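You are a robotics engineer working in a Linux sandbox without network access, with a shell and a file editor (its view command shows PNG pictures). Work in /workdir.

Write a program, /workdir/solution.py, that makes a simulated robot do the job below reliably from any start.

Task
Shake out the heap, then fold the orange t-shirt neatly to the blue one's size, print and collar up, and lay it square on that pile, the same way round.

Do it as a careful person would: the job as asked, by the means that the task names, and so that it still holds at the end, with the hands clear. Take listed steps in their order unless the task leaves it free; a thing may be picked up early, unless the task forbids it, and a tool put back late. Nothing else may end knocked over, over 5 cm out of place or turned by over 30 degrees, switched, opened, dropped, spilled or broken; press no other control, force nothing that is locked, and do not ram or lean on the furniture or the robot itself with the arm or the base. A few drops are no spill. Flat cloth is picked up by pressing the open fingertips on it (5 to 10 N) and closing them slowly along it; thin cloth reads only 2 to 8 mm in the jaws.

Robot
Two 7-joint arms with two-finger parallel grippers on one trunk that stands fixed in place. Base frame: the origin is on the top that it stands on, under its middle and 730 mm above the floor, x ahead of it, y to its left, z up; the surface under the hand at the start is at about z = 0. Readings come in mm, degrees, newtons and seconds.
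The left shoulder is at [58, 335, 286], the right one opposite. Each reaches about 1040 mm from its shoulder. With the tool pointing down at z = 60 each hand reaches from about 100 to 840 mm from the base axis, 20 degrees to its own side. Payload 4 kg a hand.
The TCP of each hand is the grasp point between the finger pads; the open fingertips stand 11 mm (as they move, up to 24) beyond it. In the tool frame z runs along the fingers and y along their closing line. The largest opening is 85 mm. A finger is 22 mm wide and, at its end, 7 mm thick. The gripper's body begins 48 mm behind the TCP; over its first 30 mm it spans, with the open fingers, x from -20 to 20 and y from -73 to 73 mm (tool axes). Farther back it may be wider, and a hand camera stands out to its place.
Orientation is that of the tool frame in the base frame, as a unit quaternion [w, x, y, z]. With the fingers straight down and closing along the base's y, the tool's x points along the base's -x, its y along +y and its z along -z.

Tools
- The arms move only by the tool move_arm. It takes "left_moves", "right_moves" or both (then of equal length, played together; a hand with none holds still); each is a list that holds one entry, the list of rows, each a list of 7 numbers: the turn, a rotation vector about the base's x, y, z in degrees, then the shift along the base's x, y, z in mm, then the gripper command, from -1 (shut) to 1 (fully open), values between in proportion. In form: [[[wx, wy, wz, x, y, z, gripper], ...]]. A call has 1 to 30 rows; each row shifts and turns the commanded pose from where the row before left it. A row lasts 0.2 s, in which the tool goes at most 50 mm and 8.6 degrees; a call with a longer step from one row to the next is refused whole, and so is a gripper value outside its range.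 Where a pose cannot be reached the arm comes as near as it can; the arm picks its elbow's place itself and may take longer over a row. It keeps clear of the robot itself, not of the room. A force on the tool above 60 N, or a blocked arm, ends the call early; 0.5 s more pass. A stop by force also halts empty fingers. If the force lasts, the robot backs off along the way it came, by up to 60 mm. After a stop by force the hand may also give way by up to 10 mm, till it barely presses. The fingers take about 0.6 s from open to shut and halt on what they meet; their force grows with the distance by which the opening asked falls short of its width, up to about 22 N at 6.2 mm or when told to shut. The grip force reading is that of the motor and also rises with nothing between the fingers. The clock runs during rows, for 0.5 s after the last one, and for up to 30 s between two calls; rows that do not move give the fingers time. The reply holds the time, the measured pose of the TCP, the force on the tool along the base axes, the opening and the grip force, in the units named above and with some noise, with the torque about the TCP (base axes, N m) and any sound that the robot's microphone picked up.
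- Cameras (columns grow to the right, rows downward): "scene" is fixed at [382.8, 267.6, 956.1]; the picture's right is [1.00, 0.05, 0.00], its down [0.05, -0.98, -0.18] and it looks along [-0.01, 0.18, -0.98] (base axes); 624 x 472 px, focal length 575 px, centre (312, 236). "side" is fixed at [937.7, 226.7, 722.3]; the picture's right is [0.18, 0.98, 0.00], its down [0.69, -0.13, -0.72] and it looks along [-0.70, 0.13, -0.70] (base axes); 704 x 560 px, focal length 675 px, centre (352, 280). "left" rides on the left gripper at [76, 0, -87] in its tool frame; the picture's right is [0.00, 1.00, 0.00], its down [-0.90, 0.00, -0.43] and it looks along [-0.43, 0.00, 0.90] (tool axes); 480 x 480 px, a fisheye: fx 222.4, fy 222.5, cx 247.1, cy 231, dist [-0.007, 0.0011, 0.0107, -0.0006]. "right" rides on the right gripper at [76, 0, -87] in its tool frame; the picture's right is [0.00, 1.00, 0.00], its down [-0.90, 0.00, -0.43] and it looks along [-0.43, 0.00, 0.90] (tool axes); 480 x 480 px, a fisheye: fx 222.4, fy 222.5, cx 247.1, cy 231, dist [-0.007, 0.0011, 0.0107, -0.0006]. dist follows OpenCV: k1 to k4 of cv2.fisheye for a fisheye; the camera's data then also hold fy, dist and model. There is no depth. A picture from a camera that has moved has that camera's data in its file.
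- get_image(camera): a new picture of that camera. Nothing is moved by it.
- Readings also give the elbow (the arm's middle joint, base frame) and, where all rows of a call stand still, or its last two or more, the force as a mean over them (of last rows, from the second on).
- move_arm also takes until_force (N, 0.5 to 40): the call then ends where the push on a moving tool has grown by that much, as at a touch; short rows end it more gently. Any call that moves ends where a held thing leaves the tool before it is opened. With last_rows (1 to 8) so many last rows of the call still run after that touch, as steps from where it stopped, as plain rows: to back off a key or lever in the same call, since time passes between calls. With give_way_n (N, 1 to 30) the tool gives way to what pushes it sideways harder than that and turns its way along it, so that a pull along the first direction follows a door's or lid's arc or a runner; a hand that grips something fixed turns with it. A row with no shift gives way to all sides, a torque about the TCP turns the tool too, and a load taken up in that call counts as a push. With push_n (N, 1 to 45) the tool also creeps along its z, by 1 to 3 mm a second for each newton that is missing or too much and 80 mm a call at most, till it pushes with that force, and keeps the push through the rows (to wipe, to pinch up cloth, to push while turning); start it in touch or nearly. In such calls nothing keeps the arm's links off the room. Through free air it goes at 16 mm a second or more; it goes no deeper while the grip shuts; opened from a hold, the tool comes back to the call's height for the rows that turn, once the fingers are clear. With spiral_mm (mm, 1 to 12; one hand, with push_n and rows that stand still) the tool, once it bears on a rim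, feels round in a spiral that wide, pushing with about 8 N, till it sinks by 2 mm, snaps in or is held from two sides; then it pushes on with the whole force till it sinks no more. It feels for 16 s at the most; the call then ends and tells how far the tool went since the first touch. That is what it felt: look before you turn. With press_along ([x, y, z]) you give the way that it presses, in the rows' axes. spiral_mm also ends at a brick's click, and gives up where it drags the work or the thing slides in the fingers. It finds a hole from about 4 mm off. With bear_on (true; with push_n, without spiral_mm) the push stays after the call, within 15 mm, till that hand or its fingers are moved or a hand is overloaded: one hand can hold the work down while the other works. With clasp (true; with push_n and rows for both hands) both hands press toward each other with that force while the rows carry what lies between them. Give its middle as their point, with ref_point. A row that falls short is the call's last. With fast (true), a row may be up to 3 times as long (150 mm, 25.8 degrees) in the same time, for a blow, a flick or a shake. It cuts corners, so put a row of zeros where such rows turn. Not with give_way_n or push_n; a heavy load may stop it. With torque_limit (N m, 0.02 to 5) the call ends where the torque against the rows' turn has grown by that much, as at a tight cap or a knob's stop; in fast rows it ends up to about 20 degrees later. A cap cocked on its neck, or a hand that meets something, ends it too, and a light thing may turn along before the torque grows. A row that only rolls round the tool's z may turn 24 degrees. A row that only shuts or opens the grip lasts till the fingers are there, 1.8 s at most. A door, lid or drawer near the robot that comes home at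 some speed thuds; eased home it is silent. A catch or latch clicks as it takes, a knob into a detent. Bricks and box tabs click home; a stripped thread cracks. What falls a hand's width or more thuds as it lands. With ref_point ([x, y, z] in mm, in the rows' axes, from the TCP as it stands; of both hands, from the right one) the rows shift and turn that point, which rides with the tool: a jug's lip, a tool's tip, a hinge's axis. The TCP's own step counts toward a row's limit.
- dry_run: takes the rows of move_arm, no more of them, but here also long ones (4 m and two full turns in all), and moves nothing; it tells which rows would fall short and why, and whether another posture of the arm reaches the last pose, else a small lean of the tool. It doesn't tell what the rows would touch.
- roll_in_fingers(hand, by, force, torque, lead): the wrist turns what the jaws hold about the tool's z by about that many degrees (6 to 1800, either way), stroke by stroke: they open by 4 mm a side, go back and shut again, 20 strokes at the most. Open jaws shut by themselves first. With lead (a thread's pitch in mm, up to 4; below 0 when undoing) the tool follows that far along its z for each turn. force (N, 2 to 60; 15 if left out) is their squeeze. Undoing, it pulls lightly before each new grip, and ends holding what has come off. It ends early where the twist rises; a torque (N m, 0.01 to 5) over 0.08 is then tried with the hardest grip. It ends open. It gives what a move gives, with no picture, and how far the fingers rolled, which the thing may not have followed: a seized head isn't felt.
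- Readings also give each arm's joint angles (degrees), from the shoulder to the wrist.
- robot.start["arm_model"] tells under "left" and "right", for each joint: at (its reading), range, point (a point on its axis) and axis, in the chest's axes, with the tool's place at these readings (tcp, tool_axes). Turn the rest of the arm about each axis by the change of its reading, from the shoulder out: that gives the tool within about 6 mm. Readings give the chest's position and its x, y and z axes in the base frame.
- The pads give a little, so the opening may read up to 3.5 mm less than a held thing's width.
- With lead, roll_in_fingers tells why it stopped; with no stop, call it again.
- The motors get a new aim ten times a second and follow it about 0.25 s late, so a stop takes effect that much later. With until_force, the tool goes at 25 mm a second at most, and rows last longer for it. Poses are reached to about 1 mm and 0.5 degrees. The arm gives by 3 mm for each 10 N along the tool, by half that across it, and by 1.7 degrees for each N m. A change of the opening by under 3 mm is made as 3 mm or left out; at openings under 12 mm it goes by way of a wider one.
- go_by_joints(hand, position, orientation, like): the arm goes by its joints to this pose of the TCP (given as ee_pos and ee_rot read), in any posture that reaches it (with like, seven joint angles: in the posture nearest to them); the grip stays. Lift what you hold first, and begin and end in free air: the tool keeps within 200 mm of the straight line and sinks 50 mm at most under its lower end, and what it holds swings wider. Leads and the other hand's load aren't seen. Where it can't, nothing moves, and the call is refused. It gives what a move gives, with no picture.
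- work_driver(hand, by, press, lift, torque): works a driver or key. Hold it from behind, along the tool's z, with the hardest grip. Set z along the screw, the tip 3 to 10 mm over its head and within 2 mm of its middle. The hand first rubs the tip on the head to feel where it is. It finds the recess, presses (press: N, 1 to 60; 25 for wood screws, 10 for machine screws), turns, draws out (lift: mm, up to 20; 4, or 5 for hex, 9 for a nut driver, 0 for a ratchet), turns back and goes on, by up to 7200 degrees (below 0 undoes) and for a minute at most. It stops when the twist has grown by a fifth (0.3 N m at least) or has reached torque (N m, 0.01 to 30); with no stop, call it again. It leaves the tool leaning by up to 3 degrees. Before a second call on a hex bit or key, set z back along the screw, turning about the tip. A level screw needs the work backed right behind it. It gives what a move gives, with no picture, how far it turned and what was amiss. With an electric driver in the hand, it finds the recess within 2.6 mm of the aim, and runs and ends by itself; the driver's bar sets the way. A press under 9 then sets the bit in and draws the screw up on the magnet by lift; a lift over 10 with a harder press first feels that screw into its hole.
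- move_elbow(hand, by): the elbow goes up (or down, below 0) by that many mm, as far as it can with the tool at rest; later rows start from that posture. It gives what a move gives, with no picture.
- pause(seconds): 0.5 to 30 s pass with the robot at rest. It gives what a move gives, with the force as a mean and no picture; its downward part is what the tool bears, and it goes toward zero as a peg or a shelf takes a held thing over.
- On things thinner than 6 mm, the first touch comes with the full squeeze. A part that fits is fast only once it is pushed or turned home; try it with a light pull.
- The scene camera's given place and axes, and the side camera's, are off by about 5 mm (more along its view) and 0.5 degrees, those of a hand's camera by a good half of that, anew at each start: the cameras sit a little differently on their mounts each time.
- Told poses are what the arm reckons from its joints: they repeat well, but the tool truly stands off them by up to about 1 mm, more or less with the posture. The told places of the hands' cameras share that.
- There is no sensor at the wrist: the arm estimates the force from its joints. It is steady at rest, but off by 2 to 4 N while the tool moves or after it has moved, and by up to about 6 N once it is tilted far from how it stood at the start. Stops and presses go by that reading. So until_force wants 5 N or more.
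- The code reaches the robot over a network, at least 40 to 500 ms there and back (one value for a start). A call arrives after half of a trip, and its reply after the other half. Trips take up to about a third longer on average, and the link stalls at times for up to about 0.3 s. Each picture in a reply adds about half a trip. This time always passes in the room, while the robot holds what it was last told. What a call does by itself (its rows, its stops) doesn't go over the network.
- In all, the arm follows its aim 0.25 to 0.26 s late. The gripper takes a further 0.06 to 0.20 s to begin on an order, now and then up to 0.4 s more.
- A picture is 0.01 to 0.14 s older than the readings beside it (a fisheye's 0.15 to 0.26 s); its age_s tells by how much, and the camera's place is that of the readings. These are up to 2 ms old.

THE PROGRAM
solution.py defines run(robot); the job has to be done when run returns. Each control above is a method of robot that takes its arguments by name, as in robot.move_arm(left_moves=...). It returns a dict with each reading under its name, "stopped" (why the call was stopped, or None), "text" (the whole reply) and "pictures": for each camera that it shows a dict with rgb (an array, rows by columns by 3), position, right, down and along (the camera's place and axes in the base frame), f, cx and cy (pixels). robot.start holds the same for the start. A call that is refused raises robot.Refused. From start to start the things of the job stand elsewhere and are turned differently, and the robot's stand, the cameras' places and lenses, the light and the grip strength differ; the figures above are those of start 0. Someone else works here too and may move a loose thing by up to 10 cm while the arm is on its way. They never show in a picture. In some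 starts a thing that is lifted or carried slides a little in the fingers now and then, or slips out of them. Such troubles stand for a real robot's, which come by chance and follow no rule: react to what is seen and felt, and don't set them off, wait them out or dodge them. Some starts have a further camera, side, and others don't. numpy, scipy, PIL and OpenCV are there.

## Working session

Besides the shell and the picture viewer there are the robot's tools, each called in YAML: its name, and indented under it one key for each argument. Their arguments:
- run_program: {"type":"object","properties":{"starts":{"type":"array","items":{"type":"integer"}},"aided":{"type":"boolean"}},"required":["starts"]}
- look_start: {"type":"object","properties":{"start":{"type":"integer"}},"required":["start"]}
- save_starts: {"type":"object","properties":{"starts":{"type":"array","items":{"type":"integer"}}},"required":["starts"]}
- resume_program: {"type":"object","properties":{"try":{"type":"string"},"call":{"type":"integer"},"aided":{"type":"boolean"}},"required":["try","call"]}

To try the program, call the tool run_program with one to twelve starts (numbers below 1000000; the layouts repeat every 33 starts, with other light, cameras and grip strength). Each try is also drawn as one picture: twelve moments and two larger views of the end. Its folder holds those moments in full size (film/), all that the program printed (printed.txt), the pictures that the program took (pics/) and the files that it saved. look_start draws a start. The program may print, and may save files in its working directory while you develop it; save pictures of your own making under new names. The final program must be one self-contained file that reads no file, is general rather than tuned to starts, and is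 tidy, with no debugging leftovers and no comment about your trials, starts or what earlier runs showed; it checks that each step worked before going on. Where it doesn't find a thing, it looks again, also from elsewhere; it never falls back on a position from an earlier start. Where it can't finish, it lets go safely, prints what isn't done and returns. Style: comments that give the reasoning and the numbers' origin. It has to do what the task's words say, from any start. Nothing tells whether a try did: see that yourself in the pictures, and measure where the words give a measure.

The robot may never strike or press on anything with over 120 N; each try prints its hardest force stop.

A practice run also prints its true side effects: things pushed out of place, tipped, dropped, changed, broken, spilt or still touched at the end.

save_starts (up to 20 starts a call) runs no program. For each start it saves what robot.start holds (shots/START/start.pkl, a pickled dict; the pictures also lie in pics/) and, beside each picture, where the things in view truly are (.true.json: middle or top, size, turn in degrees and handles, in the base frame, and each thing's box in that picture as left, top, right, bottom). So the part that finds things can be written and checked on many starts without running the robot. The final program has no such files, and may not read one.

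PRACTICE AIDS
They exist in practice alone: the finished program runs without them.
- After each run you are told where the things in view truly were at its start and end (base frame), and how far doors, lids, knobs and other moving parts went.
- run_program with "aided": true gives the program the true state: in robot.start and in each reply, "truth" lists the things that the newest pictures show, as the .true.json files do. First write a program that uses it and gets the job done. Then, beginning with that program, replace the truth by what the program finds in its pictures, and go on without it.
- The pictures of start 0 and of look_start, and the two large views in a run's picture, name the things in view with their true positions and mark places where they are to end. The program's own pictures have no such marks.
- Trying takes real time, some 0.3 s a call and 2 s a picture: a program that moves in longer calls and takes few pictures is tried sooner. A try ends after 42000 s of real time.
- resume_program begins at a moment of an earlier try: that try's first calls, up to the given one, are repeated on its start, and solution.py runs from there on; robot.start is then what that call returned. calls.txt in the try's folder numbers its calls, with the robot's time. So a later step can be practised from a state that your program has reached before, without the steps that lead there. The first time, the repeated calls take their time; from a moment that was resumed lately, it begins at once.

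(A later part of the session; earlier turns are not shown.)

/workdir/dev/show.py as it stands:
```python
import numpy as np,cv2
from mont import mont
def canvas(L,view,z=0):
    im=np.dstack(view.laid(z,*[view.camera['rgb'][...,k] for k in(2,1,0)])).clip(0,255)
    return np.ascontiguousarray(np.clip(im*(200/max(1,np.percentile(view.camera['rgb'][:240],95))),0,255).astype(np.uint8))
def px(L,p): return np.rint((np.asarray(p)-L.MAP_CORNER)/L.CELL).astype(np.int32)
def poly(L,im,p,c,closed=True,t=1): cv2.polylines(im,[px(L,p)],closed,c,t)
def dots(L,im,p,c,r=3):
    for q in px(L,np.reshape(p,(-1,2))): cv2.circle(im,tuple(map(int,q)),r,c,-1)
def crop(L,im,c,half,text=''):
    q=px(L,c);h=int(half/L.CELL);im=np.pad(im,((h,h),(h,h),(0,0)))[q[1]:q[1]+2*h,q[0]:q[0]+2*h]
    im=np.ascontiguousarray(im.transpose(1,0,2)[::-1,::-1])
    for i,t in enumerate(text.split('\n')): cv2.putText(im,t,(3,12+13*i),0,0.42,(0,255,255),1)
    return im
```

```bash
cd /workdir && cat src/e_tracks.py; cat dev/tail.py dev/variants.py build.sh
```

```text
# ---------------------------------------------------------------- the hands' tracks

# A pinch sets one finger this far inside the cloth's edge and the other just outside it.
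BITE = 34.0
LAYER = 1.3  # one layer of the cloth under a fingertip
GIVE = 0.3  # the arm yields this many mm for each N along the tool
PRESS = 7.0
TOE = 1.5
SLIDE = 1.0
HOVER, TOUCH, SHUT, CARRY = 0, 1, 2, 3  # the steps that every track begins with


def pinch_poses(edge, inward, layers=2, bite=None, splay=UPRIGHT):
    """Above an edge, on it, and shut on it.

    The hand moves inward as the jaws close, so the inner finger stands still and
    the outer one gathers the edge: the rest of the cloth stays where it lies.
    """
    bite = bite or BITE
    width = 5 * round(bite / 5) + 10
    # The fingers swing on links of 57 mm, so open ones end higher than shut ones.
    shortening = 57 - np.sqrt(57 ** 2 - (width / 2 - 5.5) ** 2)
    z = layers * LAYER - PRESS * GIVE + 7 * np.radians(length(splay))
    # Lean so that the outer finger, which has no cloth under it, comes near the table too.
    step = max(layers * LAYER - TOE, 0)
    lean = splay + inward * np.degrees(step / width)
    heading = bearing(inward) + 90
    middle = edge + inward * (bite - width / 2)
    return [pose(middle, 120, heading, lean, width), pose(middle, z - step / 2 - shortening, heading, lean, width),
            pose(middle + inward * SLIDE * (width / 2 - 2), z - step / 2 + 0.3, heading, lean)]


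def lay_poses(grip, heading, end, way, hang, lean):
    """From a grip up till the cloth hangs free, then down a slope that trails it out behind the hand.

    The slope is flatter than 45 degrees, so the cloth is dragged a little, which
    turns its lowest edge backward and pulls it straight.
    """
    return [altered(grip, z=min(0.75 * hang, 330)),
            pose(end - way * hang, min(hang + 110, 540), heading),
            pose(end - way * (hang + DRAG), hang + 20, heading),
            pose(end - way * 70, 75, heading, -way * lean * 0.7),
            *release_poses(end, way, 20, heading, lean)]


DRAG = 60
LIFTED, HANGING, TOUCHDOWN, LAID = CARRY, CARRY + 1, CARRY + 2, CARRY + 4
WIPE = 30, 6


def release_poses(end, way, z, heading, lean, splay=UPRIGHT, width=35):
    """Down with the fingers pointing back along the cloth, open while going on, and away.

    Going on, the rear finger wipes the pinched edge over, so that it falls flat.
    """
    lean = splay - way * lean
    return [pose(end, z, heading, lean), pose(end + way * WIPE[0] * 0.3, z + WIPE[1] * 0.5, heading, lean, width),
            pose(end + way * WIPE[0], z + WIPE[1], heading, lean, width),
            pose(end + way * (WIPE[0] + 20), z + 90, heading, lean, JAWS)]


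def pair_plans(grips, ends, ways, lines, span, hang, lean):
    """Plans that take cloth with both hands and lay it along ways, the left hand at +line, the right at -line."""
    before = wrap(bearing(grips[0][SHUT][XY] - grips[1][SHUT][XY]) - 90)
    turn = wrap(bearing(lines) - 90) - before  # the way round in which the arms don't cross
    return np.stack([track(*grip, *lay_poses(grip[SHUT], grip[SHUT][HEADING] + turn, ends + side * lines * span / 2,
                                              ways, hang, lean)) for grip, side in zip(grips, (1, -1))], -3)


FOLD_LEAN = 0
ROUNDING = 10.0  # cloth that a fold's round bend takes up beyond a sharp crease


def fold_track(edge, inward, travel, layers, z, splay=UPRIGHT):
    """Take an edge and lay it down 'travel' farther in, on an arc too flat to drag the rest along."""
    grip = pinch_poses(edge, inward, layers, splay=splay)
    heading = grip[SHUT][..., HEADING]
    reach = max(travel / 2 - BITE, 5)
    arc = [pose(edge + inward * (travel / 2 - reach * np.cos(a)), z * a / np.pi + (0.55 * reach + 20) * np.sin(a),
                heading, splay - inward * FOLD_LEAN * (a / np.pi) ** 2) for a in np.radians([45, 90, 135])]
    return track(*grip, *arc, *release_poses(edge + inward * (travel / 2 + reach), inward, z, heading, FOLD_LEAN, splay))


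def either_way(first, second):
    """Plans with each hand on either track."""
    return np.stack([both(0, first, second), both(1, first, second)])


def side_fold_plans(origin, axis, side, half_width, hem, sleeve):
    """One hand takes the hem's corner and one the sleeve; both are given as (out, along)."""
    inward = -side * right_of(axis)
    return either_way(*(fold_track(placed((side * out, along), origin, axis), inward,
                                   2 * (out - half_width) - ROUNDING, 2, z) for (out, along), z in ((hem, 22), (sleeve, 28))))


def hem_fold_plans(hem, axis, half_width, travel):
    """Both hands take the hem where the sides lie on it; they lean apart to clear each other's wrists."""
    across = right_of(axis)
    return either_way(*(fold_track(hem + side * across * (half_width - 20), axis, travel, 4, 36, -side * across * 14)
                        for side in (1, -1)))


PACKET_BITE = 45
PACKET_LAYERS = 8
PACKET_OVER = 30
PACKET_Z = 16
LEAD = 25


def stack_poses(pile, heading, size, lean):
    """Hang the packet over the pile's collar edge and trail it out toward the other edge."""
    way, hang = -pile.axis, size - PACKET_BITE + 10
    end = pile.centre + way * (size / 2 - PACKET_OVER)
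    start = end - way * (hang + LEAD)
    return [pose(start, PILE_TOP + hang + 45, heading, -way * lean[0]),
            pose(start, PILE_TOP + hang + 5, heading, -way * lean[0]),
            pose(end - way * 0.42 * hang, PILE_TOP + 0.62 * hang, heading, -way * np.mean(lean)),
            *release_poses(end, way, PILE_TOP + PACKET_Z, heading, lean[1], width=60)]




# ======================= development only =======================
import os, sys, time, pickle, traceback
class Halt(BaseException): pass
def say(*a):
    with open('log.txt','a') as f: print(*a,file=f)
def ints(x): return str(np.rint(np.asarray(x,float)).astype(int).tolist()).replace(' ','')
class Spy:
    def __init__(s,r,cap):
        s.r=r;s.Refused=r.Refused;s.t0=time.time();s.cap=cap;s.n=0;s.T=s.B=None;s.t=0
        s.start=r.start if 'left_ee_pos' in r.start else r.pause(seconds=0.5)
    def note(s,tag,r):
        s.n+=1
        for t in r.get('truth') or []:
            if 'orange' in t['name']:s.T=t
            if 'blue t' in t['name']:s.B=t
        if 'time' not in r:return r
        s.t=r['time'];st=[f.name for f in traceback.extract_stack() if f.name not in('note','follow','must_follow','move_arm','w')]
        say(s.n,'.'.join(st[-2:]),tag,'t',r['time'],'real %.0f'%(time.time()-s.t0),*['| %s z%.1f F%s w%s'%(ints(r[h+'_ee_pos'][:2]),r[h+'_ee_pos'][2],ints(r[h+'_ft_force']),r[h+'_opening']) for h in HANDS],(r['stopped'] or '')[:110])
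        say('    #q',*[ints(r[h+'_joint angles']) for h in HANDS])
        for l in r['text'].split('\n'):
            if l and not l.startswith(('time','left_','right_','chest','left joints','right joints','stopped')): say('    !',l[:220])
        if s.T: say('    #T',ints(s.T['own_corners']),ints(s.T['neck']),{k:v for k,v in s.T.items() if k not in('own_corners','neck','name','box','corners','centre')})
        if time.time()-s.t0>s.cap: raise Halt()
        return r
    def move_arm(s,**k): return s.note('[%d]'%len(k['left_moves'][0]),s.r.move_arm(**k))
    def pause(s,**k): return s.note('',s.r.pause(**k))
    def get_image(s,**k): return s.note('',s.r.get_image(**k))
    def go_by_joints(s,**k):
        try: return s.note(k['hand']+ints(k['like']),s.r.go_by_joints(**k))
        except s.Refused as e: say('    ! refused',str(e)[:200]);raise
def hook(owner,name,after=None,before=None):
    f=getattr(owner,name)
    def w(*a,**k):
        if before: before(*a,**k)
        r=f(*a,**k)
        if after: after(r,*a,**k)
        return r
    setattr(owner,name,w)
_run=run
def run(robot):
    G=globals();n=int(os.getcwd().split('start')[-1].split('_')[0]) if 'start' in os.getcwd() else 0
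    v=VARIANTS.get(n,{});G.update(v);say('variant',v);spy=Spy(robot,CAP);e=easiest
    def easy(*a,**k):
        t=time.process_time();r=e(*a,**k);say('plan',sys._getframe(1).f_code.co_name,r[1],'%.1f'%r[2],'own %.1f'%strain(r[0]),'cpu %.1f'%(time.process_time()-t));return r
    G['easiest']=easy
    def shot(views,sc,*a,**k):
        pickle.dump(dict(views=[(v.camera,v.layers['clear']>0) for v in views],T=spy.T,B=spy.B,table=np.packbits(sc.table),t=spy.t),open('look_%03d.pkl'%spy.n,'wb'))
        if sc.pile and spy.B: say('pile',spy.n,ints(sc.pile.size),'off',ints(local(sc.pile.centre,np.array(spy.B['centre'][:2]),toward(spy.B['yaw']+90))),'%.1f'%wrap(bearing(sc.pile.axis)-spy.B['yaw']-90))
    hook(Scene,'photograph',shot)
    hook(Cloth,'__init__',lambda r,c,*a:say('cloth',spy.n,'overlap %.3f'%c.overlap,'up',c.print_up,ints(c.origin),ints(bearing(c.axis)),'hems',len(c.hems())))
    hook(Box,'__init__',lambda r,b,*a:sys._getframe(3).f_code.co_name!='photograph' and say('box',spy.n,ints(b.centre),ints(bearing(b.axis)),ints(b.size),'out %.0f full %.2f'%(b.sticks_out,b.fullness)))
    hook(Setback,'__init__',lambda r,s,*a:say('SETBACK',*a))
    def snap(*a,**k):
        for c in('side','scene'):
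            try: spy.get_image(camera=c);break
            except robot.Refused: pass
    if SNAP: hook(Job,'release',before=snap);hook(Job,'shake',after=snap)
    try:_run(spy)
    except Halt: say('HALT')
    except Exception: say(traceback.format_exc())
    say('END t',spy.t,spy.T,spy.B)
CAP=5400;SNAP=True
A=dict(FOLD_LEAN=25,HEM_LEAN=25);W=dict(WIPE=(40,-6))
VARIANTS={69:{},77:{**A},83:dict(BITE=25,STACK_LEAN=0,**W),89:dict(SLIDE=0.5,**A),95:dict(TOE=0.3,**W),97:dict(BITE=25,PACKET_BITE=35,PACKET_OVER=22,**A),
 66:dict(SLIDE=0.5,TOE=2.6,STACK_LEAN=0),68:dict(TOE=2.6,DRAG=100,**W),88:dict(BITE=25,SLIDE=0.5,PACKET_BITE=60,PACKET_OVER=40),91:dict(DRAG=100,PACKET_LAYERS=11),92:dict(TOE=0.3,BITE=25,LEAD=50),80:{**W}}
cd /workdir; cat src/[a-f]_*.py > dev/lib.py
if [ "$1" = final ]; then cp dev/lib.py solution.py; else cat dev/lib.py dev/tail.py dev/variants.py > solution.py; fi
```

```bash
cd /workdir && cat src/f_job.py
```

```text
# ---------------------------------------------------------------- the job

# How far the shirt hangs under the fingertips when held by one tip, by both sleeves, by the hem.
HANG_BY_TIP, HANG_BY_SLEEVES, HANG_BY_HEM = 480.0, 305.0, SHIRT_LENGTH - BITE
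SLEEVE_SPAN = 2 * (CUFF_TOP[0] - 15)
CORNER_INSET = 15.0  # half a finger's width and the cameras' error
FLAT = 0.80


class Job:
    def __init__(self, robot):
        self.arms = Arms(robot)
        self.scene = Scene(robot, self.arms)
        self.shirt_at = self.scene.survey()
        self.pile = None

    # ------------------------------------------------------------ gripping and letting go

    def pinch(self, plan, hands):
        """Play a plan up to its shut jaws, and check that they hold cloth."""
        arms, hands = self.arms, list(hands)
        near, touch, shut = plan[:, TOUCH].copy(), plan[:, TOUCH].copy(), plan[:, SHUT].copy()
        near[hands, Z] += PILE_TOP + 6  # from here on slowly, in case the pile was pushed under the hand
        arms.must_follow(track(plan[:, HOVER], near), (TRAVEL, 30), fast=True)
        idle = [arms.read(hand, "ft_force")[Z] for hand in (0, 1)]
        arms.follow(track(touch), 5, until_force=14)
        for _ in range(4):
            # Each hand ends where its force says, whatever the cloth under it turned out to be.
            goal = arms.aim.copy()
            for hand in hands:
                force = arms.read(hand, "ft_force")[Z] - idle[hand]
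                above = goal[hand, Z] - touch[hand, Z]
                goal[hand, Z] += -min(above, 8) if force < 3 and above > 2 else (force - PRESS) * GIVE
            if np.abs(goal - arms.aim).max() < 1.3:
                break
            arms.must_follow(track(goal), 4)
        shut[:, Z] += (goal[:, Z] - touch[:, Z]).clip(-1, None)
        arms.must_follow(track(shut), 3.5 * SLIDE)
        self.check_grip(hands)

    def check_grip(self, hands):
        if not all(self.arms.holds(hand) for hand in hands):
            raise Setback("the fingers hold no cloth")

    def carry(self, plan, hands, stride=48, fast=False):
        self.arms.must_follow(plan, stride, fast)
        self.check_grip(hands)

    def release(self, plan):
        """Play the three steps that follow the last hold in every track."""
        self.arms.must_follow(plan[:, -3:], (3, 10, 40))

    def shake(self, hands, way):
        top = self.arms.aim
        low = top.copy()
        low[list(hands), XYZ] += [*(30 * way), -100]
        self.carry(track(low, top, top, low, top, top), hands, 110, fast=True)

    def stretch(self, span):
        """Draw the hands apart till the cloth is taut or they are that far apart."""
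        arms = self.arms
        line = arms.aim[0, XY] - arms.aim[1, XY]
        apart = np.array([unit(line), -unit(line)])
        if span > length(line) + 6:
            if not arms.follow(track(altered(arms.aim, shift=apart * (span - length(line)) / 2)), 5, until_force=6):
                arms.follow(track(altered(arms.aim, shift=-apart * 6)))
            self.check_grip((0, 1))

    def let_go(self):
        """Put down whatever is held on the free table, open the jaws and raise the hands."""
        arms = self.arms
        holding = [hand for hand in (0, 1) if arms.holds(hand) and arms.aim[hand, Z] > 150]
        if len(holding) == 1:
            plan, _ = self.trail_plan(holding[0])
            arms.follow(plan[:, 1:-3])
        elif holding:
            (spot, *_), _, _ = self.scene.sites(150 * toward(np.arange(0, 360, 45)), 1)
            over = altered(arms.aim, shift=spot - arms.aim[:, XY].mean(0))
            arms.follow(track(over, pose(over[:, XY], PILE_TOP + 40, over[:, HEADING])))
        if holding:
            self.shirt_at = arms.aim[holding, XY].mean(0)
        free = altered(arms.aim, z=arms.aim[:, Z] + 12, width=JAWS + 10)
        arms.follow(track(free, altered(free, z=np.maximum(free[:, Z], 160))), (3, 40))

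    # ------------------------------------------------------------ shaking out

    def trail_plan(self, hand):
        """A plan that lays the cloth in one hand out in a line whose far end the other hand reaches."""
        grip = self.arms.aim[hand]
        shape = covering([(0, 0), (70, -300), (0, -HANG_BY_TIP - 30), (-70, -300)])
        ends, ways, cost = self.scene.sites(shape, 3)
        own = track(*lay_poses(grip, bearing(ways) + 90, ends, ways, HANG_BY_TIP, 0))
        own[:, 1:, HEADING] = (azimuth(hand, ends) + wrap(bearing(ways) + 90 - azimuth(hand, ends), 180))[:, None]
        second = both(hand, own[:, -4:-3], track(*pinch_poses(ends - ways * HANG_BY_TIP, ways)))
        cost = cost + strain(wrist_choices(second, [1 - hand])).min(0) + 1 + ways[:, 1] * (1 if hand else -1)
        plan, number, _ = easiest(both(hand, own, PARKED[1 - hand]), (), cost, self.arms.aim)
        return plan, ways[number]

    def trail_out(self, tips, outward, cost):
        """Lift the cloth by one of its tips, shake it and trail it out.

        Returns the hand, which still holds, and the cloth's far tip with its outward direction.
        """
        grips = track(*pinch_poses(tips, -outward, 3))
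        plans = np.concatenate([both(hand, grips, PARKED[1 - hand]) for hand in (0, 1)])
        cost = np.tile(cost + self.scene.crowding((tips + 15 * outward)[:, None]), 2)
        cost += np.concatenate([length(tips - shoulder[XY]) / 1000 for shoulder in SHOULDERS])
        plan, number, _ = easiest(plans, (0, 1), cost, self.arms.aim)
        hand = number // len(tips)
        self.pinch(plan, [hand])
        plan, way = self.trail_plan(hand)
        self.carry(plan[:, :2], [hand], 60, fast=True)
        self.shake([hand], way)
        self.carry(plan[:, 2:-3], [hand])
        held = self.arms.aim[hand, XY]
        self.shirt_at = held - way * HANG_BY_TIP / 2
        views = self.scene.look(held - way * 0.8 * HANG_BY_TIP, [1 - hand])
        mask = agreed(views, "orange", CLOTH_EDGE, self.scene.table)
        if area(mask) < 80 ** 2:
            raise Setback("the shirt is not where it was trailed out")
        tips, outward, _ = Cloth(views, mask, CLOTH_EDGE).tips()
        far = length(tips - held).argmax()
        return hand, tips[far], outward[far]

    def lay_out(self, plan, hands, way, span):
        """Pinch with these hands, lift the cloth in both, stretch and shake it, and lay it down."""
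        self.pinch(plan, hands)
        line = unit(plan[0, HANGING, XY] - plan[1, HANGING, XY])
        apart = np.array([[line], [-line]]) / 2

        def as_held(steps):
            spans = [length(q[0, XY] - q[1, XY]) for q in (self.arms.aim, plan[:, HANGING])]
            return altered(steps, shift=apart * (spans[0] - spans[1]))

        self.carry(np.concatenate([plan[:, [LIFTED]], as_held(plan[:, [HANGING]])], 1), (0, 1), 60, fast=True)
        self.stretch(span)
        self.shake((0, 1), way)
        rest = as_held(plan[:, TOUCHDOWN:])
        self.shirt_at = rest[:, [0, -4], XY].mean((0, 1))
        self.carry(rest[:, :-3], (0, 1), (40, 36, 22))
        self.release(rest)

    def spread(self, grips, hands):
        """Stretch the shirt between two far corners and lay it down; returns them and the way it was laid."""
        top = SLEEVE_SPAN / 2
        shape = covering([(top, 20), (ARMPIT[0], -80), (HEM_CORNER[0], -HANG_BY_SLEEVES - 30),
                          (-HEM_CORNER[0], -HANG_BY_SLEEVES - 30), (-ARMPIT[0], -80), (-top, 20)])
        ends, ways, cost = self.scene.sites(shape, 6, np.where(shape[:, 1] < -200, 15, -40))  # only the hem matters
        lines = right_of(ways) * np.where(ways[:, :1] > 0, -1, 1)
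        plans = pair_plans(grips, ends, ways, lines, SLEEVE_SPAN, HANG_BY_SLEEVES, 0)
        hems = ends - ways * (HANG_BY_SLEEVES + 10)
        second = both(0, *(track(*pinch_poses(hems + side * lines * HEM_CORNER[0], ways)) for side in (1, -1)))
        cost = cost + strain(wrist_choices(second, (0, 1))).min(0)
        plan, number, _ = easiest(plans, hands, cost, self.arms.aim)
        self.lay_out(plan, hands, ways[number], SLEEVE_SPAN + 40)
        return plan[:, LAID, XY], ways[number]

    def spread_again(self, cloth, held, way):
        """Held by a sleeve and a hem corner, the shirt trails its other sleeve farthest.

        That sleeve lies nearer to the hem corner, so the farther of the two is the first sleeve.
        """
        tips, outward, _ = cloth.tips()
        trailing = (tips @ way).argmin()
        first = length(tips - held[length(held - tips[trailing]).argmax()]).argmin()
        pair = sorted((trailing, first), key=lambda k: -tips[k, 1])
        grips = [pinch_poses(tips[k], -outward[k], 3) for k in pair]
        _, swapped, _ = easiest(either_way(*(track(*grip) for grip in grips)), extra=np.array([0, 1]))
        return self.spread(grips[::-1] if swapped else grips, (0, 1))

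    def folding_strain(self, origins, axes):
        """How awkward the three folds are for shirts that lie at these places."""
        half_width = self.pile.size[0] / 2
        sleeve = CUFF_TOP[0], CUFF_TOP[1] - 20
        folds = [side_fold_plans(origins, axes, side, half_width, (HEM_CORNER[0], 20), sleeve) for side in (1, -1)]
        folds.append(hem_fold_plans(origins, axes, half_width, SHIRT_LENGTH - 30))
        return sum(strain(wrist_choices(plans[..., [TOUCH, CARRY + 1, -4, -1], :], (0, 1))).min((0, 1)) for plans in folds)

    def lay_by_hem(self, corners, inward, print_up):
        """Take the hem by its corners and lay the shirt flat, print down, where it can be folded."""
        origins, axes, cost = self.scene.sites(covering(SHIRT), 12)
        folding = self.folding_strain(origins, axes)
        along = unit(corners[0] - corners[1])
        edges = corners + np.outer((-1, 1), along) * CORNER_INSET
        span = 2 * (HEM_CORNER[0] - CORNER_INSET)
        plans, costs = [], []
        for edge in (edges, edges[::-1]):
            # The same face stays up if each hand keeps to its side of the shirt's axis.
            side = np.sign((edge[0] - edge[1]) @ right_of(inward)) * (-1 if print_up else 1)
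            grips = [pinch_poses(point, inward) for point in edge]
            best = np.argsort(cost + folding + excess(-side * right_of(axes)[:, 1], 0, 0.1))[:40]
            plans.append(pair_plans(grips, origins[best] + axes[best] * BITE, -axes[best], side * right_of(axes[best]),
                                    span, HANG_BY_HEM, HEM_LEAN))
            costs.append((cost + folding)[best])
        plan, _, _ = easiest(np.concatenate(plans), (0, 1), np.concatenate(costs), self.arms.aim)
        way = unit(plan[0, LAID, XY] - plan[0, TOUCHDOWN, XY])
        self.lay_out(plan, (0, 1), way, span)
        return way

    def shake_out(self):
        """Work on the shirt till it lies flat with its print down."""
        held = collar_way = None
        for _ in range(12):
            cloth = self.scene.find_cloth(self.shirt_at)
            self.shirt_at = cloth.centre
            self.pile = self.pile or self.scene.pile or self.scene.find_pile()
            if cloth.overlap > FLAT and not cloth.print_up:
                return cloth
            hems = [hem for hem in cloth.hems() if collar_way is None or hem[1] @ collar_way > 0.5]
            if hems:
                held, collar_way = None, -self.lay_by_hem(*hems[0], cloth.print_up)
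            elif held is not None:
                held, collar_way = None, self.spread_again(cloth, held, collar_way)[1]
            else:
                tips, outward, bluntness = cloth.tips()
                hand, tip, outward = self.trail_out(tips, outward, 10 * bluntness)
                # From a sleeve or a hem corner the far tip is 470 mm or more away.
                if length(tip - self.arms.aim[hand, XY]) < 410:
                    self.let_go()
                    hand, tip, outward = self.trail_out(tip[None], outward[None], 0)
                grips = [[self.arms.aim[hand]] * 3, pinch_poses(tip, -outward, 3)]
                held, collar_way = self.spread(grips[::-1] if hand else grips, [1 - hand])
        raise Stuck("the shirt does not come to lie flat")

    # ------------------------------------------------------------ folding

    def make_fold(self, plans):
        plan, _, _ = easiest(plans, start=self.arms.aim)
        self.pinch(plan, (0, 1))
        self.carry(plan[:, CARRY:-3], (0, 1), 24)
        self.release(plan)

    def fold(self, cloth):
        """Fold the flat shirt to the pile's size; returns the packet, which lies print down."""
        origin, axis = cloth.origin, cloth.axis
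        half_width = self.pile.size[0] / 2 + 2
        mask = cloth.mask
        for side in (1, -1):
            out, along = (local(MAP_XY[mask], origin, axis) * (side, 1)).T
            hem_at = np.percentile(along[(out > half_width) & (along < 100)], 1) + CORNER_INSET + 5
            sleeve_at = along[(along > 200) & (out > out[along > 200].max() - 25)].mean()
            hem, sleeve = ((np.percentile(out[np.abs(along - at) < 10], 99.5), at) for at in (hem_at, sleeve_at))
            self.make_fold(side_fold_plans(origin, axis, side, half_width, hem, sleeve))
            _, mask = self.scene.find_orange(cloth.centre, 2 * CLOTH_EDGE)
        strip = Box(mask, axis)
        travel = 2 * (strip.size[1] - self.pile.size[1] - 6) - 2 * ROUNDING
        self.make_fold(hem_fold_plans(strip.point(0, -0.5), strip.axis, strip.size[0] / 2, travel))
        self.shirt_at = strip.point(0, 0.25)
        _, mask = self.scene.find_orange(self.shirt_at, 3 * CLOTH_EDGE)
        return Box(mask, axis)

    # ------------------------------------------------------------ stacking

    def stack(self, packet):
        pile = self.scene.find_pile()
        grip = pinch_poses(packet.point(0, -0.5), packet.axis, PACKET_LAYERS, PACKET_BITE)
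        heading = grip[SHUT][HEADING]
        lift = [pose(packet.point(0, -0.15), 110, heading), pose(packet.point(0, 0.3), packet.size[1] + PILE_TOP + 15, heading)]
        turn = (bearing(-pile.axis) - bearing(packet.axis)) % 360
        leans = list(itertools.product((0, 25, 45), (STACK_LEAN, 20, 0)))
        tracks = np.array([track(*grip, *lift, *stack_poses(pile, heading + angle, packet.size[1], lean))
                           for angle in (turn, turn - 360) for lean in leans])
        plans = np.concatenate([both(hand, tracks, PARKED[1 - hand]) for hand in (0, 1)])
        cost = np.tile([first / 100 + abs(STACK_LEAN - last) / 20 for first, last in leans], 4)
        plan, number, _ = easiest(plans, (0, 1), cost, self.arms.aim)
        hand = number // len(tracks)
        self.pinch(plan, [hand])
        self.carry(plan[:, CARRY:CARRY + 3], [hand], (24, 30, 40))
        self.carry(plan[:, CARRY + 3:-3], [hand], 20)
        self.release(plan)
        self.shirt_at = pile.centre
        views, mask = self.scene.find_orange(pile.centre, PILE_TOP + 12)
        return find_folded(views, "orange", PILE_TOP + 12, mask), pile

    def finish(self):
        for _ in range(8):
            try:
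                return self.stack(self.fold(self.shake_out()))
            except Setback as setback:
                print(f"Starting over: {setback}.")
                self.let_go()
        raise Stuck("too many steps went wrong")


HEM_LEAN = 0
STACK_LEAN = 40


def run(robot):
    job = Job(robot)
    try:
        job.finish()
    except Stuck as reason:
        job.let_go()
        print(f"Not done: {reason}.")
```

```bash
cd /workdir && nproc && free -g | head -2 && ls runs dev && cat dev/mock.py
```

```text
2
               total        used        free      shared  buff/cache   available
Mem:               3           0           3           0           0           3
dev:
base0.py
base1.py
base2.py
ed.py
exp2.py
geo.py
kin.py
lg.sh
lib.py
looks.py
m.png
m1.png
mock.py
mont.py
o1.png
o1.py
o2.py
o3.py
o4.py
ov0.png
ov1.png
overview.py
seq.py
show.py
t1.py
t2.py
t3.py
tail.py
variants.py
why.py
z.py

runs:
003_start5
004_start14
004_start18
004_start21
004_start5
005_start14
005_start16
005_start18
005_start21
005_start38
005_start42
005_start47
005_start49
005_start5
005_start51
005_start54
005_start9
006_start66
006_start68
006_start69
006_start77
006_start80
006_start83
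006_start88
006_start89
006_start91
006_start92
006_start95
006_start97
"""Offline stand-in: no physics, only checks rows and renders a scripted cloth."""
import sys,os,pickle,json,time,numpy as np,cv2,importlib.util
from scipy.spatial.transform import Rotation as R
sys.path.insert(0,'/workdir/dev')
spec=importlib.util.spec_from_file_location('L','/workdir/solution.py');L=importlib.util.module_from_spec(spec);spec.loader.exec_module(L)
def layout(s):
    d=pickle.load(open(f'/workdir/shots/{s}/start.pkl','rb'));t={}
    for c in d['pictures']:
        for x in json.load(open(f'/workdir/shots/{s}/pics/000_{c}.true.json'))['things']: t[x['name']]=x
    hd=-45 if s in(6,8,10,15,19,24) else 0 if s in(5,7,9,14,16,18,20,21,32) else 45
    votes=0
    for h in L.HANDS:
        v=L.View(d['pictures'][h]);w,sc=v.laid(0,v.layers['wood'],np.asarray(v.camera['rgb'])[...,0]);votes=votes|((w>0)&(sc>70))
    w=L.main_patch(L.opened(votes>0,30),L.length(L.MAP_XY-L.MIDDLE)<400);q=L.local(L.MAP_XY[w],0,L.toward(hd))
    return d,t,hd,q[:,0].min(),q[:,0].max(),q[:,1].max()
class Mock:
    class Refused(Exception):pass
    def __init__(s,n,up):
        d,t,hd,a,b,u=layout(n);s.d=d;s.up=up;s.t=0
        s.table=L.placed([(a,-400),(b,-400),(b,u),(a,u)],0,L.toward(hd));s.dim=(hd,int(a),int(b),int(u))
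        B=t['folded blue t-shirt'];s.B=(np.array(B['centre'][:2]),L.toward(B['yaw']+90))
        O=t['orange t-shirt'];c=np.array(O['centre'][:2]);s.cloth=L.hull(np.vstack([c+85*L.toward(np.arange(0,360,40)),np.array(O['own_corners'])[:,:2]]));s.print=None
        s.p=[np.array(d[h+'_ee_pos']) for h in L.HANDS];s.R=[R.from_quat(np.roll(d[h+'_ee_rot'],-1)) for h in L.HANDS];s.w=[85,85]
        s.hd=[L.azimuth(k,s.p[k][:2])+(2*k-1)*d[h+'_joint angles'][6] for k,h in enumerate(L.HANDS)]
        s.state='heap';s.grab={};s.hist=[];s.trace=[];s.start={**d,**s.reading()}
    def tip(s,k): return s.p[k]+s.R[k].apply([0,0,24.3])
    def reading(s):
        r={'time':round(s.t,1),'stopped':None,'text':''}
        for k,h in enumerate(L.HANDS):
            s.hd[k]+=L.wrap(L.bearing(s.R[k].apply([1,0,0]))-s.hd[k])
            r.update({h+'_ee_pos':s.p[k].round(1).tolist(),h+'_ee_rot':np.roll(s.R[k].as_quat(),1).tolist(),h+'_opening':max(s.w[k],4),h+'_gripper_force':0,h+'_ft_force':[0,0,7*(s.tip(k)[2]<8)],
              h+'_joint angles':[0,0,0,0,0,0,(s.hd[k]-L.azimuth(k,s.p[k][:2]))*(2*k-1)],h+'_elbow':L.raised_elbow(k,s.p[k]-s.R[k].apply([0,0,309.5])).tolist()})
        return r
    def pause(s,seconds): s.t+=seconds;return s.reading()
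    def go_by_joints(s,**k): raise s.Refused()
    def move_arm(s,left_moves,right_moves,fast=False,**o):
        assert len(left_moves[0])==len(right_moves[0])<=30
        for rows in zip(left_moves[0],right_moves[0]):
            for k,r in enumerate(rows):
                assert np.linalg.norm(r[:3])<=8.6*(3 if fast else 1) and np.linalg.norm(r[3:6])<=50*(3 if fast else 1) and -1<=r[6]<=1,r
                s.p[k]=s.p[k]+r[3:6];s.R[k]=R.from_rotvec(r[:3],degrees=True)*s.R[k];s.w[k]=(r[6]+1)*42.5
                if s.w[k]==0 and k not in s.grab:s.grab[k]=s.tip(k)
            s.t+=.2;s.reading();s.hist.append([s.tip(0),s.tip(1)])
            if s.grab and all(s.w[k]>0 for k in s.grab):s.drop();s.grab={}
        s.t+=.8
        if s.state=='heap' and s.grab and len(s.hist)>9:
            k=list(s.grab)[0]
            if s.tip(k)[2]<25 and s.hist[-8][k][2]>100:
                s.cloth=L.placed([(-20,0),(20,0),(70,-330),(0,-480),(-70,-330)],s.tip(k)[:2],L.unit((s.tip(k)-s.hist[-8][k])[:2]));s.state='cone';s.trace.append(s.cloth)
        return s.reading()
    def drop(s):
        ks=list(s.grab);now=np.mean([s.hist[-2][k] for k in ks],0)[:2];way=L.unit(now-np.mean([s.hist[-7][k] for k in ks],0)[:2]);bar=np.array([(-60,-12),(60,-12),(60,12),(-60,12)])
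        if s.state=='cone':
            s.o,s.a=now-way*310,way;sh=L.SHIRT.copy();sh[:,1]=sh[:,1].clip(0,325);s.cloth=L.placed(sh,s.o,s.a);s.state='spread'
        elif len(ks)==2 and max(h[0][2] for h in s.hist[-20:])>250:
            e0=(s.grab[0]-s.grab[1])[:2]@L.right_of(s.a);s.o,s.a=now+way*30,-way;e1=(s.tip(0)-s.tip(1))[:2]@L.right_of(s.a)
            s.up^=bool(e0*e1<0);s.cloth=L.placed(L.SHIRT,s.o,s.a);s.state='flat'
        elif len(ks)==2:
            m=(now+np.mean([s.grab[k] for k in ks],0)[:2])/2+5*way;q=L.local(L.resampled(s.cloth,4),m,way);q[:,1]=q[:,1].clip(0,None);s.cloth=L.placed(q,m,way)
        else:
            s.cloth=L.placed([(-93,30),(93,30),(93,-195),(-93,-195)],now,way);s.o,s.a=now+way*235,-way;s.up=True
        s.print=L.placed(bar+(0,240),s.o,s.a) if s.up else None;s.trace.append(s.cloth)
    def get_image(s,camera):
        if camera not in L.HANDS: raise s.Refused()
        k=L.HANDS.index(camera);p=dict(s.d['pictures'][camera]);Q=s.R[k];s.t+=.3
        p.update(position=s.p[k]+Q.apply([76,0,-87]),right=Q.apply([0,1,0]),down=Q.apply([-.9026,0,-.4305]),along=Q.apply([-.4305,0,.9026]))
        im=np.full((480,480,3),(100,98,88),np.uint8);v=L.View.__new__(L.View);v.camera=p
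        box=np.array([(-1,-1),(1,-1),(1,1),(-1,1)]);z=54 if L.length(s.cloth.mean(0)-s.B[0])<60 else 4
        for poly,h,c in((s.table,0,(170,128,80)),(L.placed(box*(90,110),*s.B),36,(55,75,95)),(L.placed(box*(60,12)-(0,80),*s.B),40,(200,190,170)),(s.cloth,z,(165,88,45)),(s.print,z,(200,170,130))):
            if poly is not None:
                q=L.resampled(poly,5);cv2.fillPoly(im,[np.rint(v.project(np.c_[q,np.full(len(q),h)])[0]*8).astype(np.int32)],c,cv2.LINE_8,3)
        p['rgb']=im;return {'pictures':{camera:p},'stopped':None,'text':''}
def one(n):
    from mont import mont
    d=f'/tmp/mock/000_start{n}';os.makedirs(d,exist_ok=True);os.chdir(d);os.system('rm -f *')
    m=Mock(n%33,n>=33);t=time.time();L.run(m)
    im=np.full((330,330,3),255,np.uint8);px=lambda q:np.rint(np.c_[165-q[:,1]/4.5,270-q[:,0]/4.5]).astype(np.int32)
    cv2.fillPoly(im,[px(m.table)],(190,220,235));cv2.fillPoly(im,[px(L.placed(np.array([(-1,-1),(1,-1),(1,1),(-1,1)])*(94,114),*m.B))],(200,100,0))
    for b in((60,330),(60,-330),(0,0)):cv2.circle(im,tuple(map(int,px(np.array([b]))[0])),10,(0,0,0),-1)
    for q,c in zip(m.trace,[(0,160,0),(200,0,200)]+[(0,0,255)]*9):cv2.polylines(im,[px(q)],True,c)
    cv2.putText(im,str(n),(3,15),0,.5,(0,0,0));cv2.imwrite('plan.png',im)
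    cs=[l.split()[1][:5]+':'+l.split()[3] for l in open('log.txt') if l.startswith('plan') and (l.split()[1][:4] not in('look','trai') or float(l.split()[3])>5)]
    print(n,m.dim,'t%.0f cpu%.0f'%(m.t,time.time()-t),*cs,*[l for l in open('log.txt') if 'Error' in l],flush=True)
if __name__=='__main__':
    from multiprocessing import Pool
    ns=eval(sys.argv[1]);Pool(2,maxtasksperchild=1).map(one,ns,1)
    from mont import mont
    mont([cv2.imread(f'/tmp/mock/000_start{n}/plan.png') for n in ns][:36],'/workdir/dev/m.png',6,280)
```

```bash
cd /workdir && cat dev/seq.py dev/z.py dev/lg.sh dev/ed.py dev/mont.py; ls runs/006_start80 runs/006_start80/pics | head -80; ls shots/0 shots/0/pics; cat shots/0/pics/000_scene.true.json
```

```text
import sys,pickle,glob,numpy as np,lib as L
from show import *
def load(f):
    d=pickle.load(open(f,'rb'));V=[]
    for p,c in d['views']:
        v=L.View(p);v.layers['clear']=c-.5;V.append(v)
    d['V']=V;d['table']=np.unpackbits(d['table'])[:L.MAP_XY[...,0].size].reshape(L.MAP_XY.shape[:2])>0;return d
def tile(f,half=320,z=5,k=0):
    d=load(f);T=d['T'];im=canvas(L,d['V'][k],z)
    if T:
        for p,c in zip(T['own_corners']+[T['neck']],[(255,0,0),(255,255,0),(0,255,0),(0,255,255),(255,255,255)]):dots(L,im,p[:2],c,3 if half>250 else 1)
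        c=T['centre'][:2]
    else:
        m=L.agreed(d['V'],'orange',5,d['table']);c=L.MAP_XY[m].mean(0) if m.any() else L.MIDDLE
    return crop(L,im,c,half,f.split('start')[1].replace('/look_',':')[:-4]+' t%d'%d['t']+(' %.2f'%T['lies_open'] if T else '')),T
if __name__=='__main__':
    run,cols,h=sys.argv[1],int(sys.argv[2]),int(sys.argv[3]);ims=[]
    for s in sys.argv[4:]:
        row=[];last=None
        for f in sorted(glob.glob(f'../runs/{run}_start{s}/look_*.pkl'))[2:]:
            im,T=tile(f);q=np.array(T['own_corners']) if T else np.random.rand(1)*1e5
            if last is not None and np.abs(q-last).max()>12:row.append(im)
            last=q
        ims+=row+[im*0]*(-len(row)%cols)
    mont(ims,'m.png',cols,h)
import sys
from seq import *
run,cols,h,half=sys.argv[1],*map(int,sys.argv[2:5])
mont([tile(f'../runs/{run}_start{a.split(":")[0]}/look_{int(a.split(":")[1]):03d}.pkl',half,float((a+':5').split(':')[2]))[0] for a in sys.argv[5:]],'m.png',cols,h)
# lg.sh run start from to
awk -v a=$3 -v b=$4 '/^[0-9]+ /{n=$1} n>=a&&n<=b' /workdir/runs/$1_start$2/log.txt | grep -v "${5:-#}\|stops so far\|^plan look\|^pile" | sed 's/ real [0-9]*//; s/ cpu.*//; s/the force on the tool//' | cut -c1-170
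def ed(p,*pairs):
    p='/workdir/'+p;s=open(p).read()
    for a,b in zip(pairs[::2],pairs[1::2]):
        if isinstance(a,tuple):
            i=s.index(a[0]);j=s.index(a[1],i) if a[1] else len(s);s=s[:i]+b+s[j:]
        else:
            assert a in s,a;s=s.replace(a,b)
    open(p,'w').write(s)
import sys,cv2,numpy as np,os
def mont(files,out,cols=3,h=480):
    ims=[]
    for f in files:
        im=cv2.imread(f) if isinstance(f,str) else f
        im=cv2.resize(im,(int(im.shape[1]*h/im.shape[0]),h),interpolation=cv2.INTER_AREA if h<im.shape[0] else cv2.INTER_CUBIC)
        if isinstance(f,str):
            g=min(2.5,200/np.percentile(im,98)); im=np.clip(im*max(g,1),0,255).astype(np.uint8)
            cv2.putText(im,os.path.basename(f)[:-4],(5,18),0,0.55,(0,255,255),1)
        ims.append(im)
    rows=[np.hstack(ims[i:i+cols]) for i in range(0,len(ims),cols)]
    W=max(r.shape[1] for r in rows)
    cv2.imwrite(out,np.vstack([np.pad(r,((0,0),(0,W-r.shape[1]),(0,0))) for r in rows]))
if __name__=='__main__':
    mont(sys.argv[3:],'/workdir/dev/m.png',int(sys.argv[1]),int(sys.argv[2]))
runs/006_start80:
calls.txt
film
film.png
log.txt
look_002.pkl
look_007.pkl
look_010.pkl
look_019.pkl
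look_034.pkl
look_043.pkl
look_060.pkl
look_073.pkl
look_085.pkl
pics
printed.txt
solution.py

runs/006_start80/pics:
000_left.json
000_left.png
000_right.json
000_right.png
000_scene.json
000_scene.png
000_side.json
000_side.png
001_left.json
001_left.png
002_right.json
002_right.png
007_left.json
007_left.png
008_right.json
008_right.png
011_left.json
011_left.png
012_right.json
012_right.png
020_side.json
020_side.png
024_right.json
024_right.png
034_side.json
034_side.png
037_side.json
037_side.png
043_left.json
043_left.png
045_right.json
045_right.png
053_side.json
053_side.png
057_left.json
057_left.png
071_side.json
071_side.png
074_side.json
074_side.png
077_left.json
077_left.png
078_right.json
078_right.png
087_side.json
087_side.png
090_side.json
090_side.png
093_left.json
093_left.png
094_right.json
094_right.png
102_side.json
102_side.png
104_side.json
104_side.png
108_left.json
108_left.png
109_right.json
109_right.png
116_side.json
shots/0:
pics
start.pkl

shots/0/pics:
000_left.json
000_left.png
000_left.true.json
000_right.json
000_right.png
000_right.true.json
000_scene.json
000_scene.png
000_scene.true.json
000_side.json
000_side.png
000_side.true.json
{"time_s": 0.0, "things": [{"name": "orange t-shirt", "centre": [509.0, 285.0, 32.0], "corners": [[408.0, 248.0, 2.0], [589.0, 231.0, 8.0], [597.0, 334.0, 12.0], [415.0, 359.0, 9.0]], "top_z": 112.0, "own_corners": [[557.0, 323.0, 1.0], [512.0, 294.0, 2.0], [423.0, 350.0, 1.0], [593.0, 256.0, 1.0]], "lies_open": 0.2, "neck": [426.0, 245.0, 4.0], "box": [324, 273, 457, 382]}, {"name": "folded blue t-shirt", "centre": [277.0, 468.0, 31.0], "size": [189.0, 229.0, 21.0], "yaw": 133.0, "tilt": 0, "foot_top_z": [21.0, 42.0], "box": [178, 135, 333, 285]}, {"name": "folded green t-shirt", "centre": [271.0, 477.0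, 10.0], "size": [189.0, 229.0, 21.0], "yaw": 130.0, "tilt": 0, "foot_top_z": [-2.0, 22.0], "box": [182, 136, 333, 220]}]}
```

```bash
cd /workdir/dev && cat show.py geo.py && python3 mont.py 2 520 ../start0/pics/000_scene.png ../start0/pics/000_side.png ../start0/pics/000_left.png ../start0/pics/000_right.png && cp m.png m1.png && python3 z.py 006 3 480 320 80:73 80:85 69:69 66:66 80:60 80:43
```

```text
import numpy as np,cv2
from mont import mont
def canvas(L,view,z=0):
    im=np.dstack(view.laid(z,*[view.camera['rgb'][...,k] for k in(2,1,0)])).clip(0,255)
    return np.ascontiguousarray(np.clip(im*(200/max(1,np.percentile(view.camera['rgb'][:240],95))),0,255).astype(np.uint8))
def px(L,p): return np.rint((np.asarray(p)-L.MAP_CORNER)/L.CELL).astype(np.int32)
def poly(L,im,p,c,closed=True,t=1): cv2.polylines(im,[px(L,p)],closed,c,t)
def dots(L,im,p,c,r=3):
    for q in px(L,np.reshape(p,(-1,2))): cv2.circle(im,tuple(map(int,q)),r,c,-1)
def crop(L,im,c,half,text=''):
    q=px(L,c);h=int(half/L.CELL);im=np.pad(im,((h,h),(h,h),(0,0)))[q[1]:q[1]+2*h,q[0]:q[0]+2*h]
    im=np.ascontiguousarray(im.transpose(1,0,2)[::-1,::-1])
    for i,t in enumerate(text.split('\n')): cv2.putText(im,t,(3,12+13*i),0,0.42,(0,255,255),1)
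    return im
import pickle,json,numpy as np,cv2
def project(p,P):
    d=np.asarray(P,float)-np.asarray(p['position'])
    x=d@np.asarray(p['right']);y=d@np.asarray(p['down']);z=d@np.asarray(p['along'])
    if p.get('model')=='fisheye':
        r=np.hypot(x,y)+1e-9;th=np.arctan2(r,z);k=p['dist']
        td=th*(1+k[0]*th**2+k[1]*th**4+k[2]*th**6+k[3]*th**8)
        return np.stack([p['cx']+p['f']*td*x/r,p['cy']+p['fy']*td*y/r],-1),th<1.1
    zz=np.maximum(z,1e-6)
    return np.stack([p['cx']+p['f']*x/zz,p['cy']+p['f']*y/zz],-1),z>0
def ortho(p,x0=-200,x1=1000,y0=-900,y1=900,mm=3,z=0):
    # up = +x, left = +y
    X,Y=np.meshgrid(np.arange(x1,x0,-mm),np.arange(y1,y0,-mm),indexing='ij')
    uv,ok=project(p,np.stack([X,Y,X*0+z],-1)); uv=uv.astype(np.float32)
    im=cv2.remap(p['rgb'],uv[...,0],uv[...,1],cv2.INTER_LINEAR); im[~ok]=0
    return im
def loadpic(path):
    p=json.load(open(path[:-4]+'.json')); p['rgb']=cv2.imread(path)[...,::-1].copy()
    for k in('position','right','down','along'):p[k]=np.array(p[k])
    return p
```

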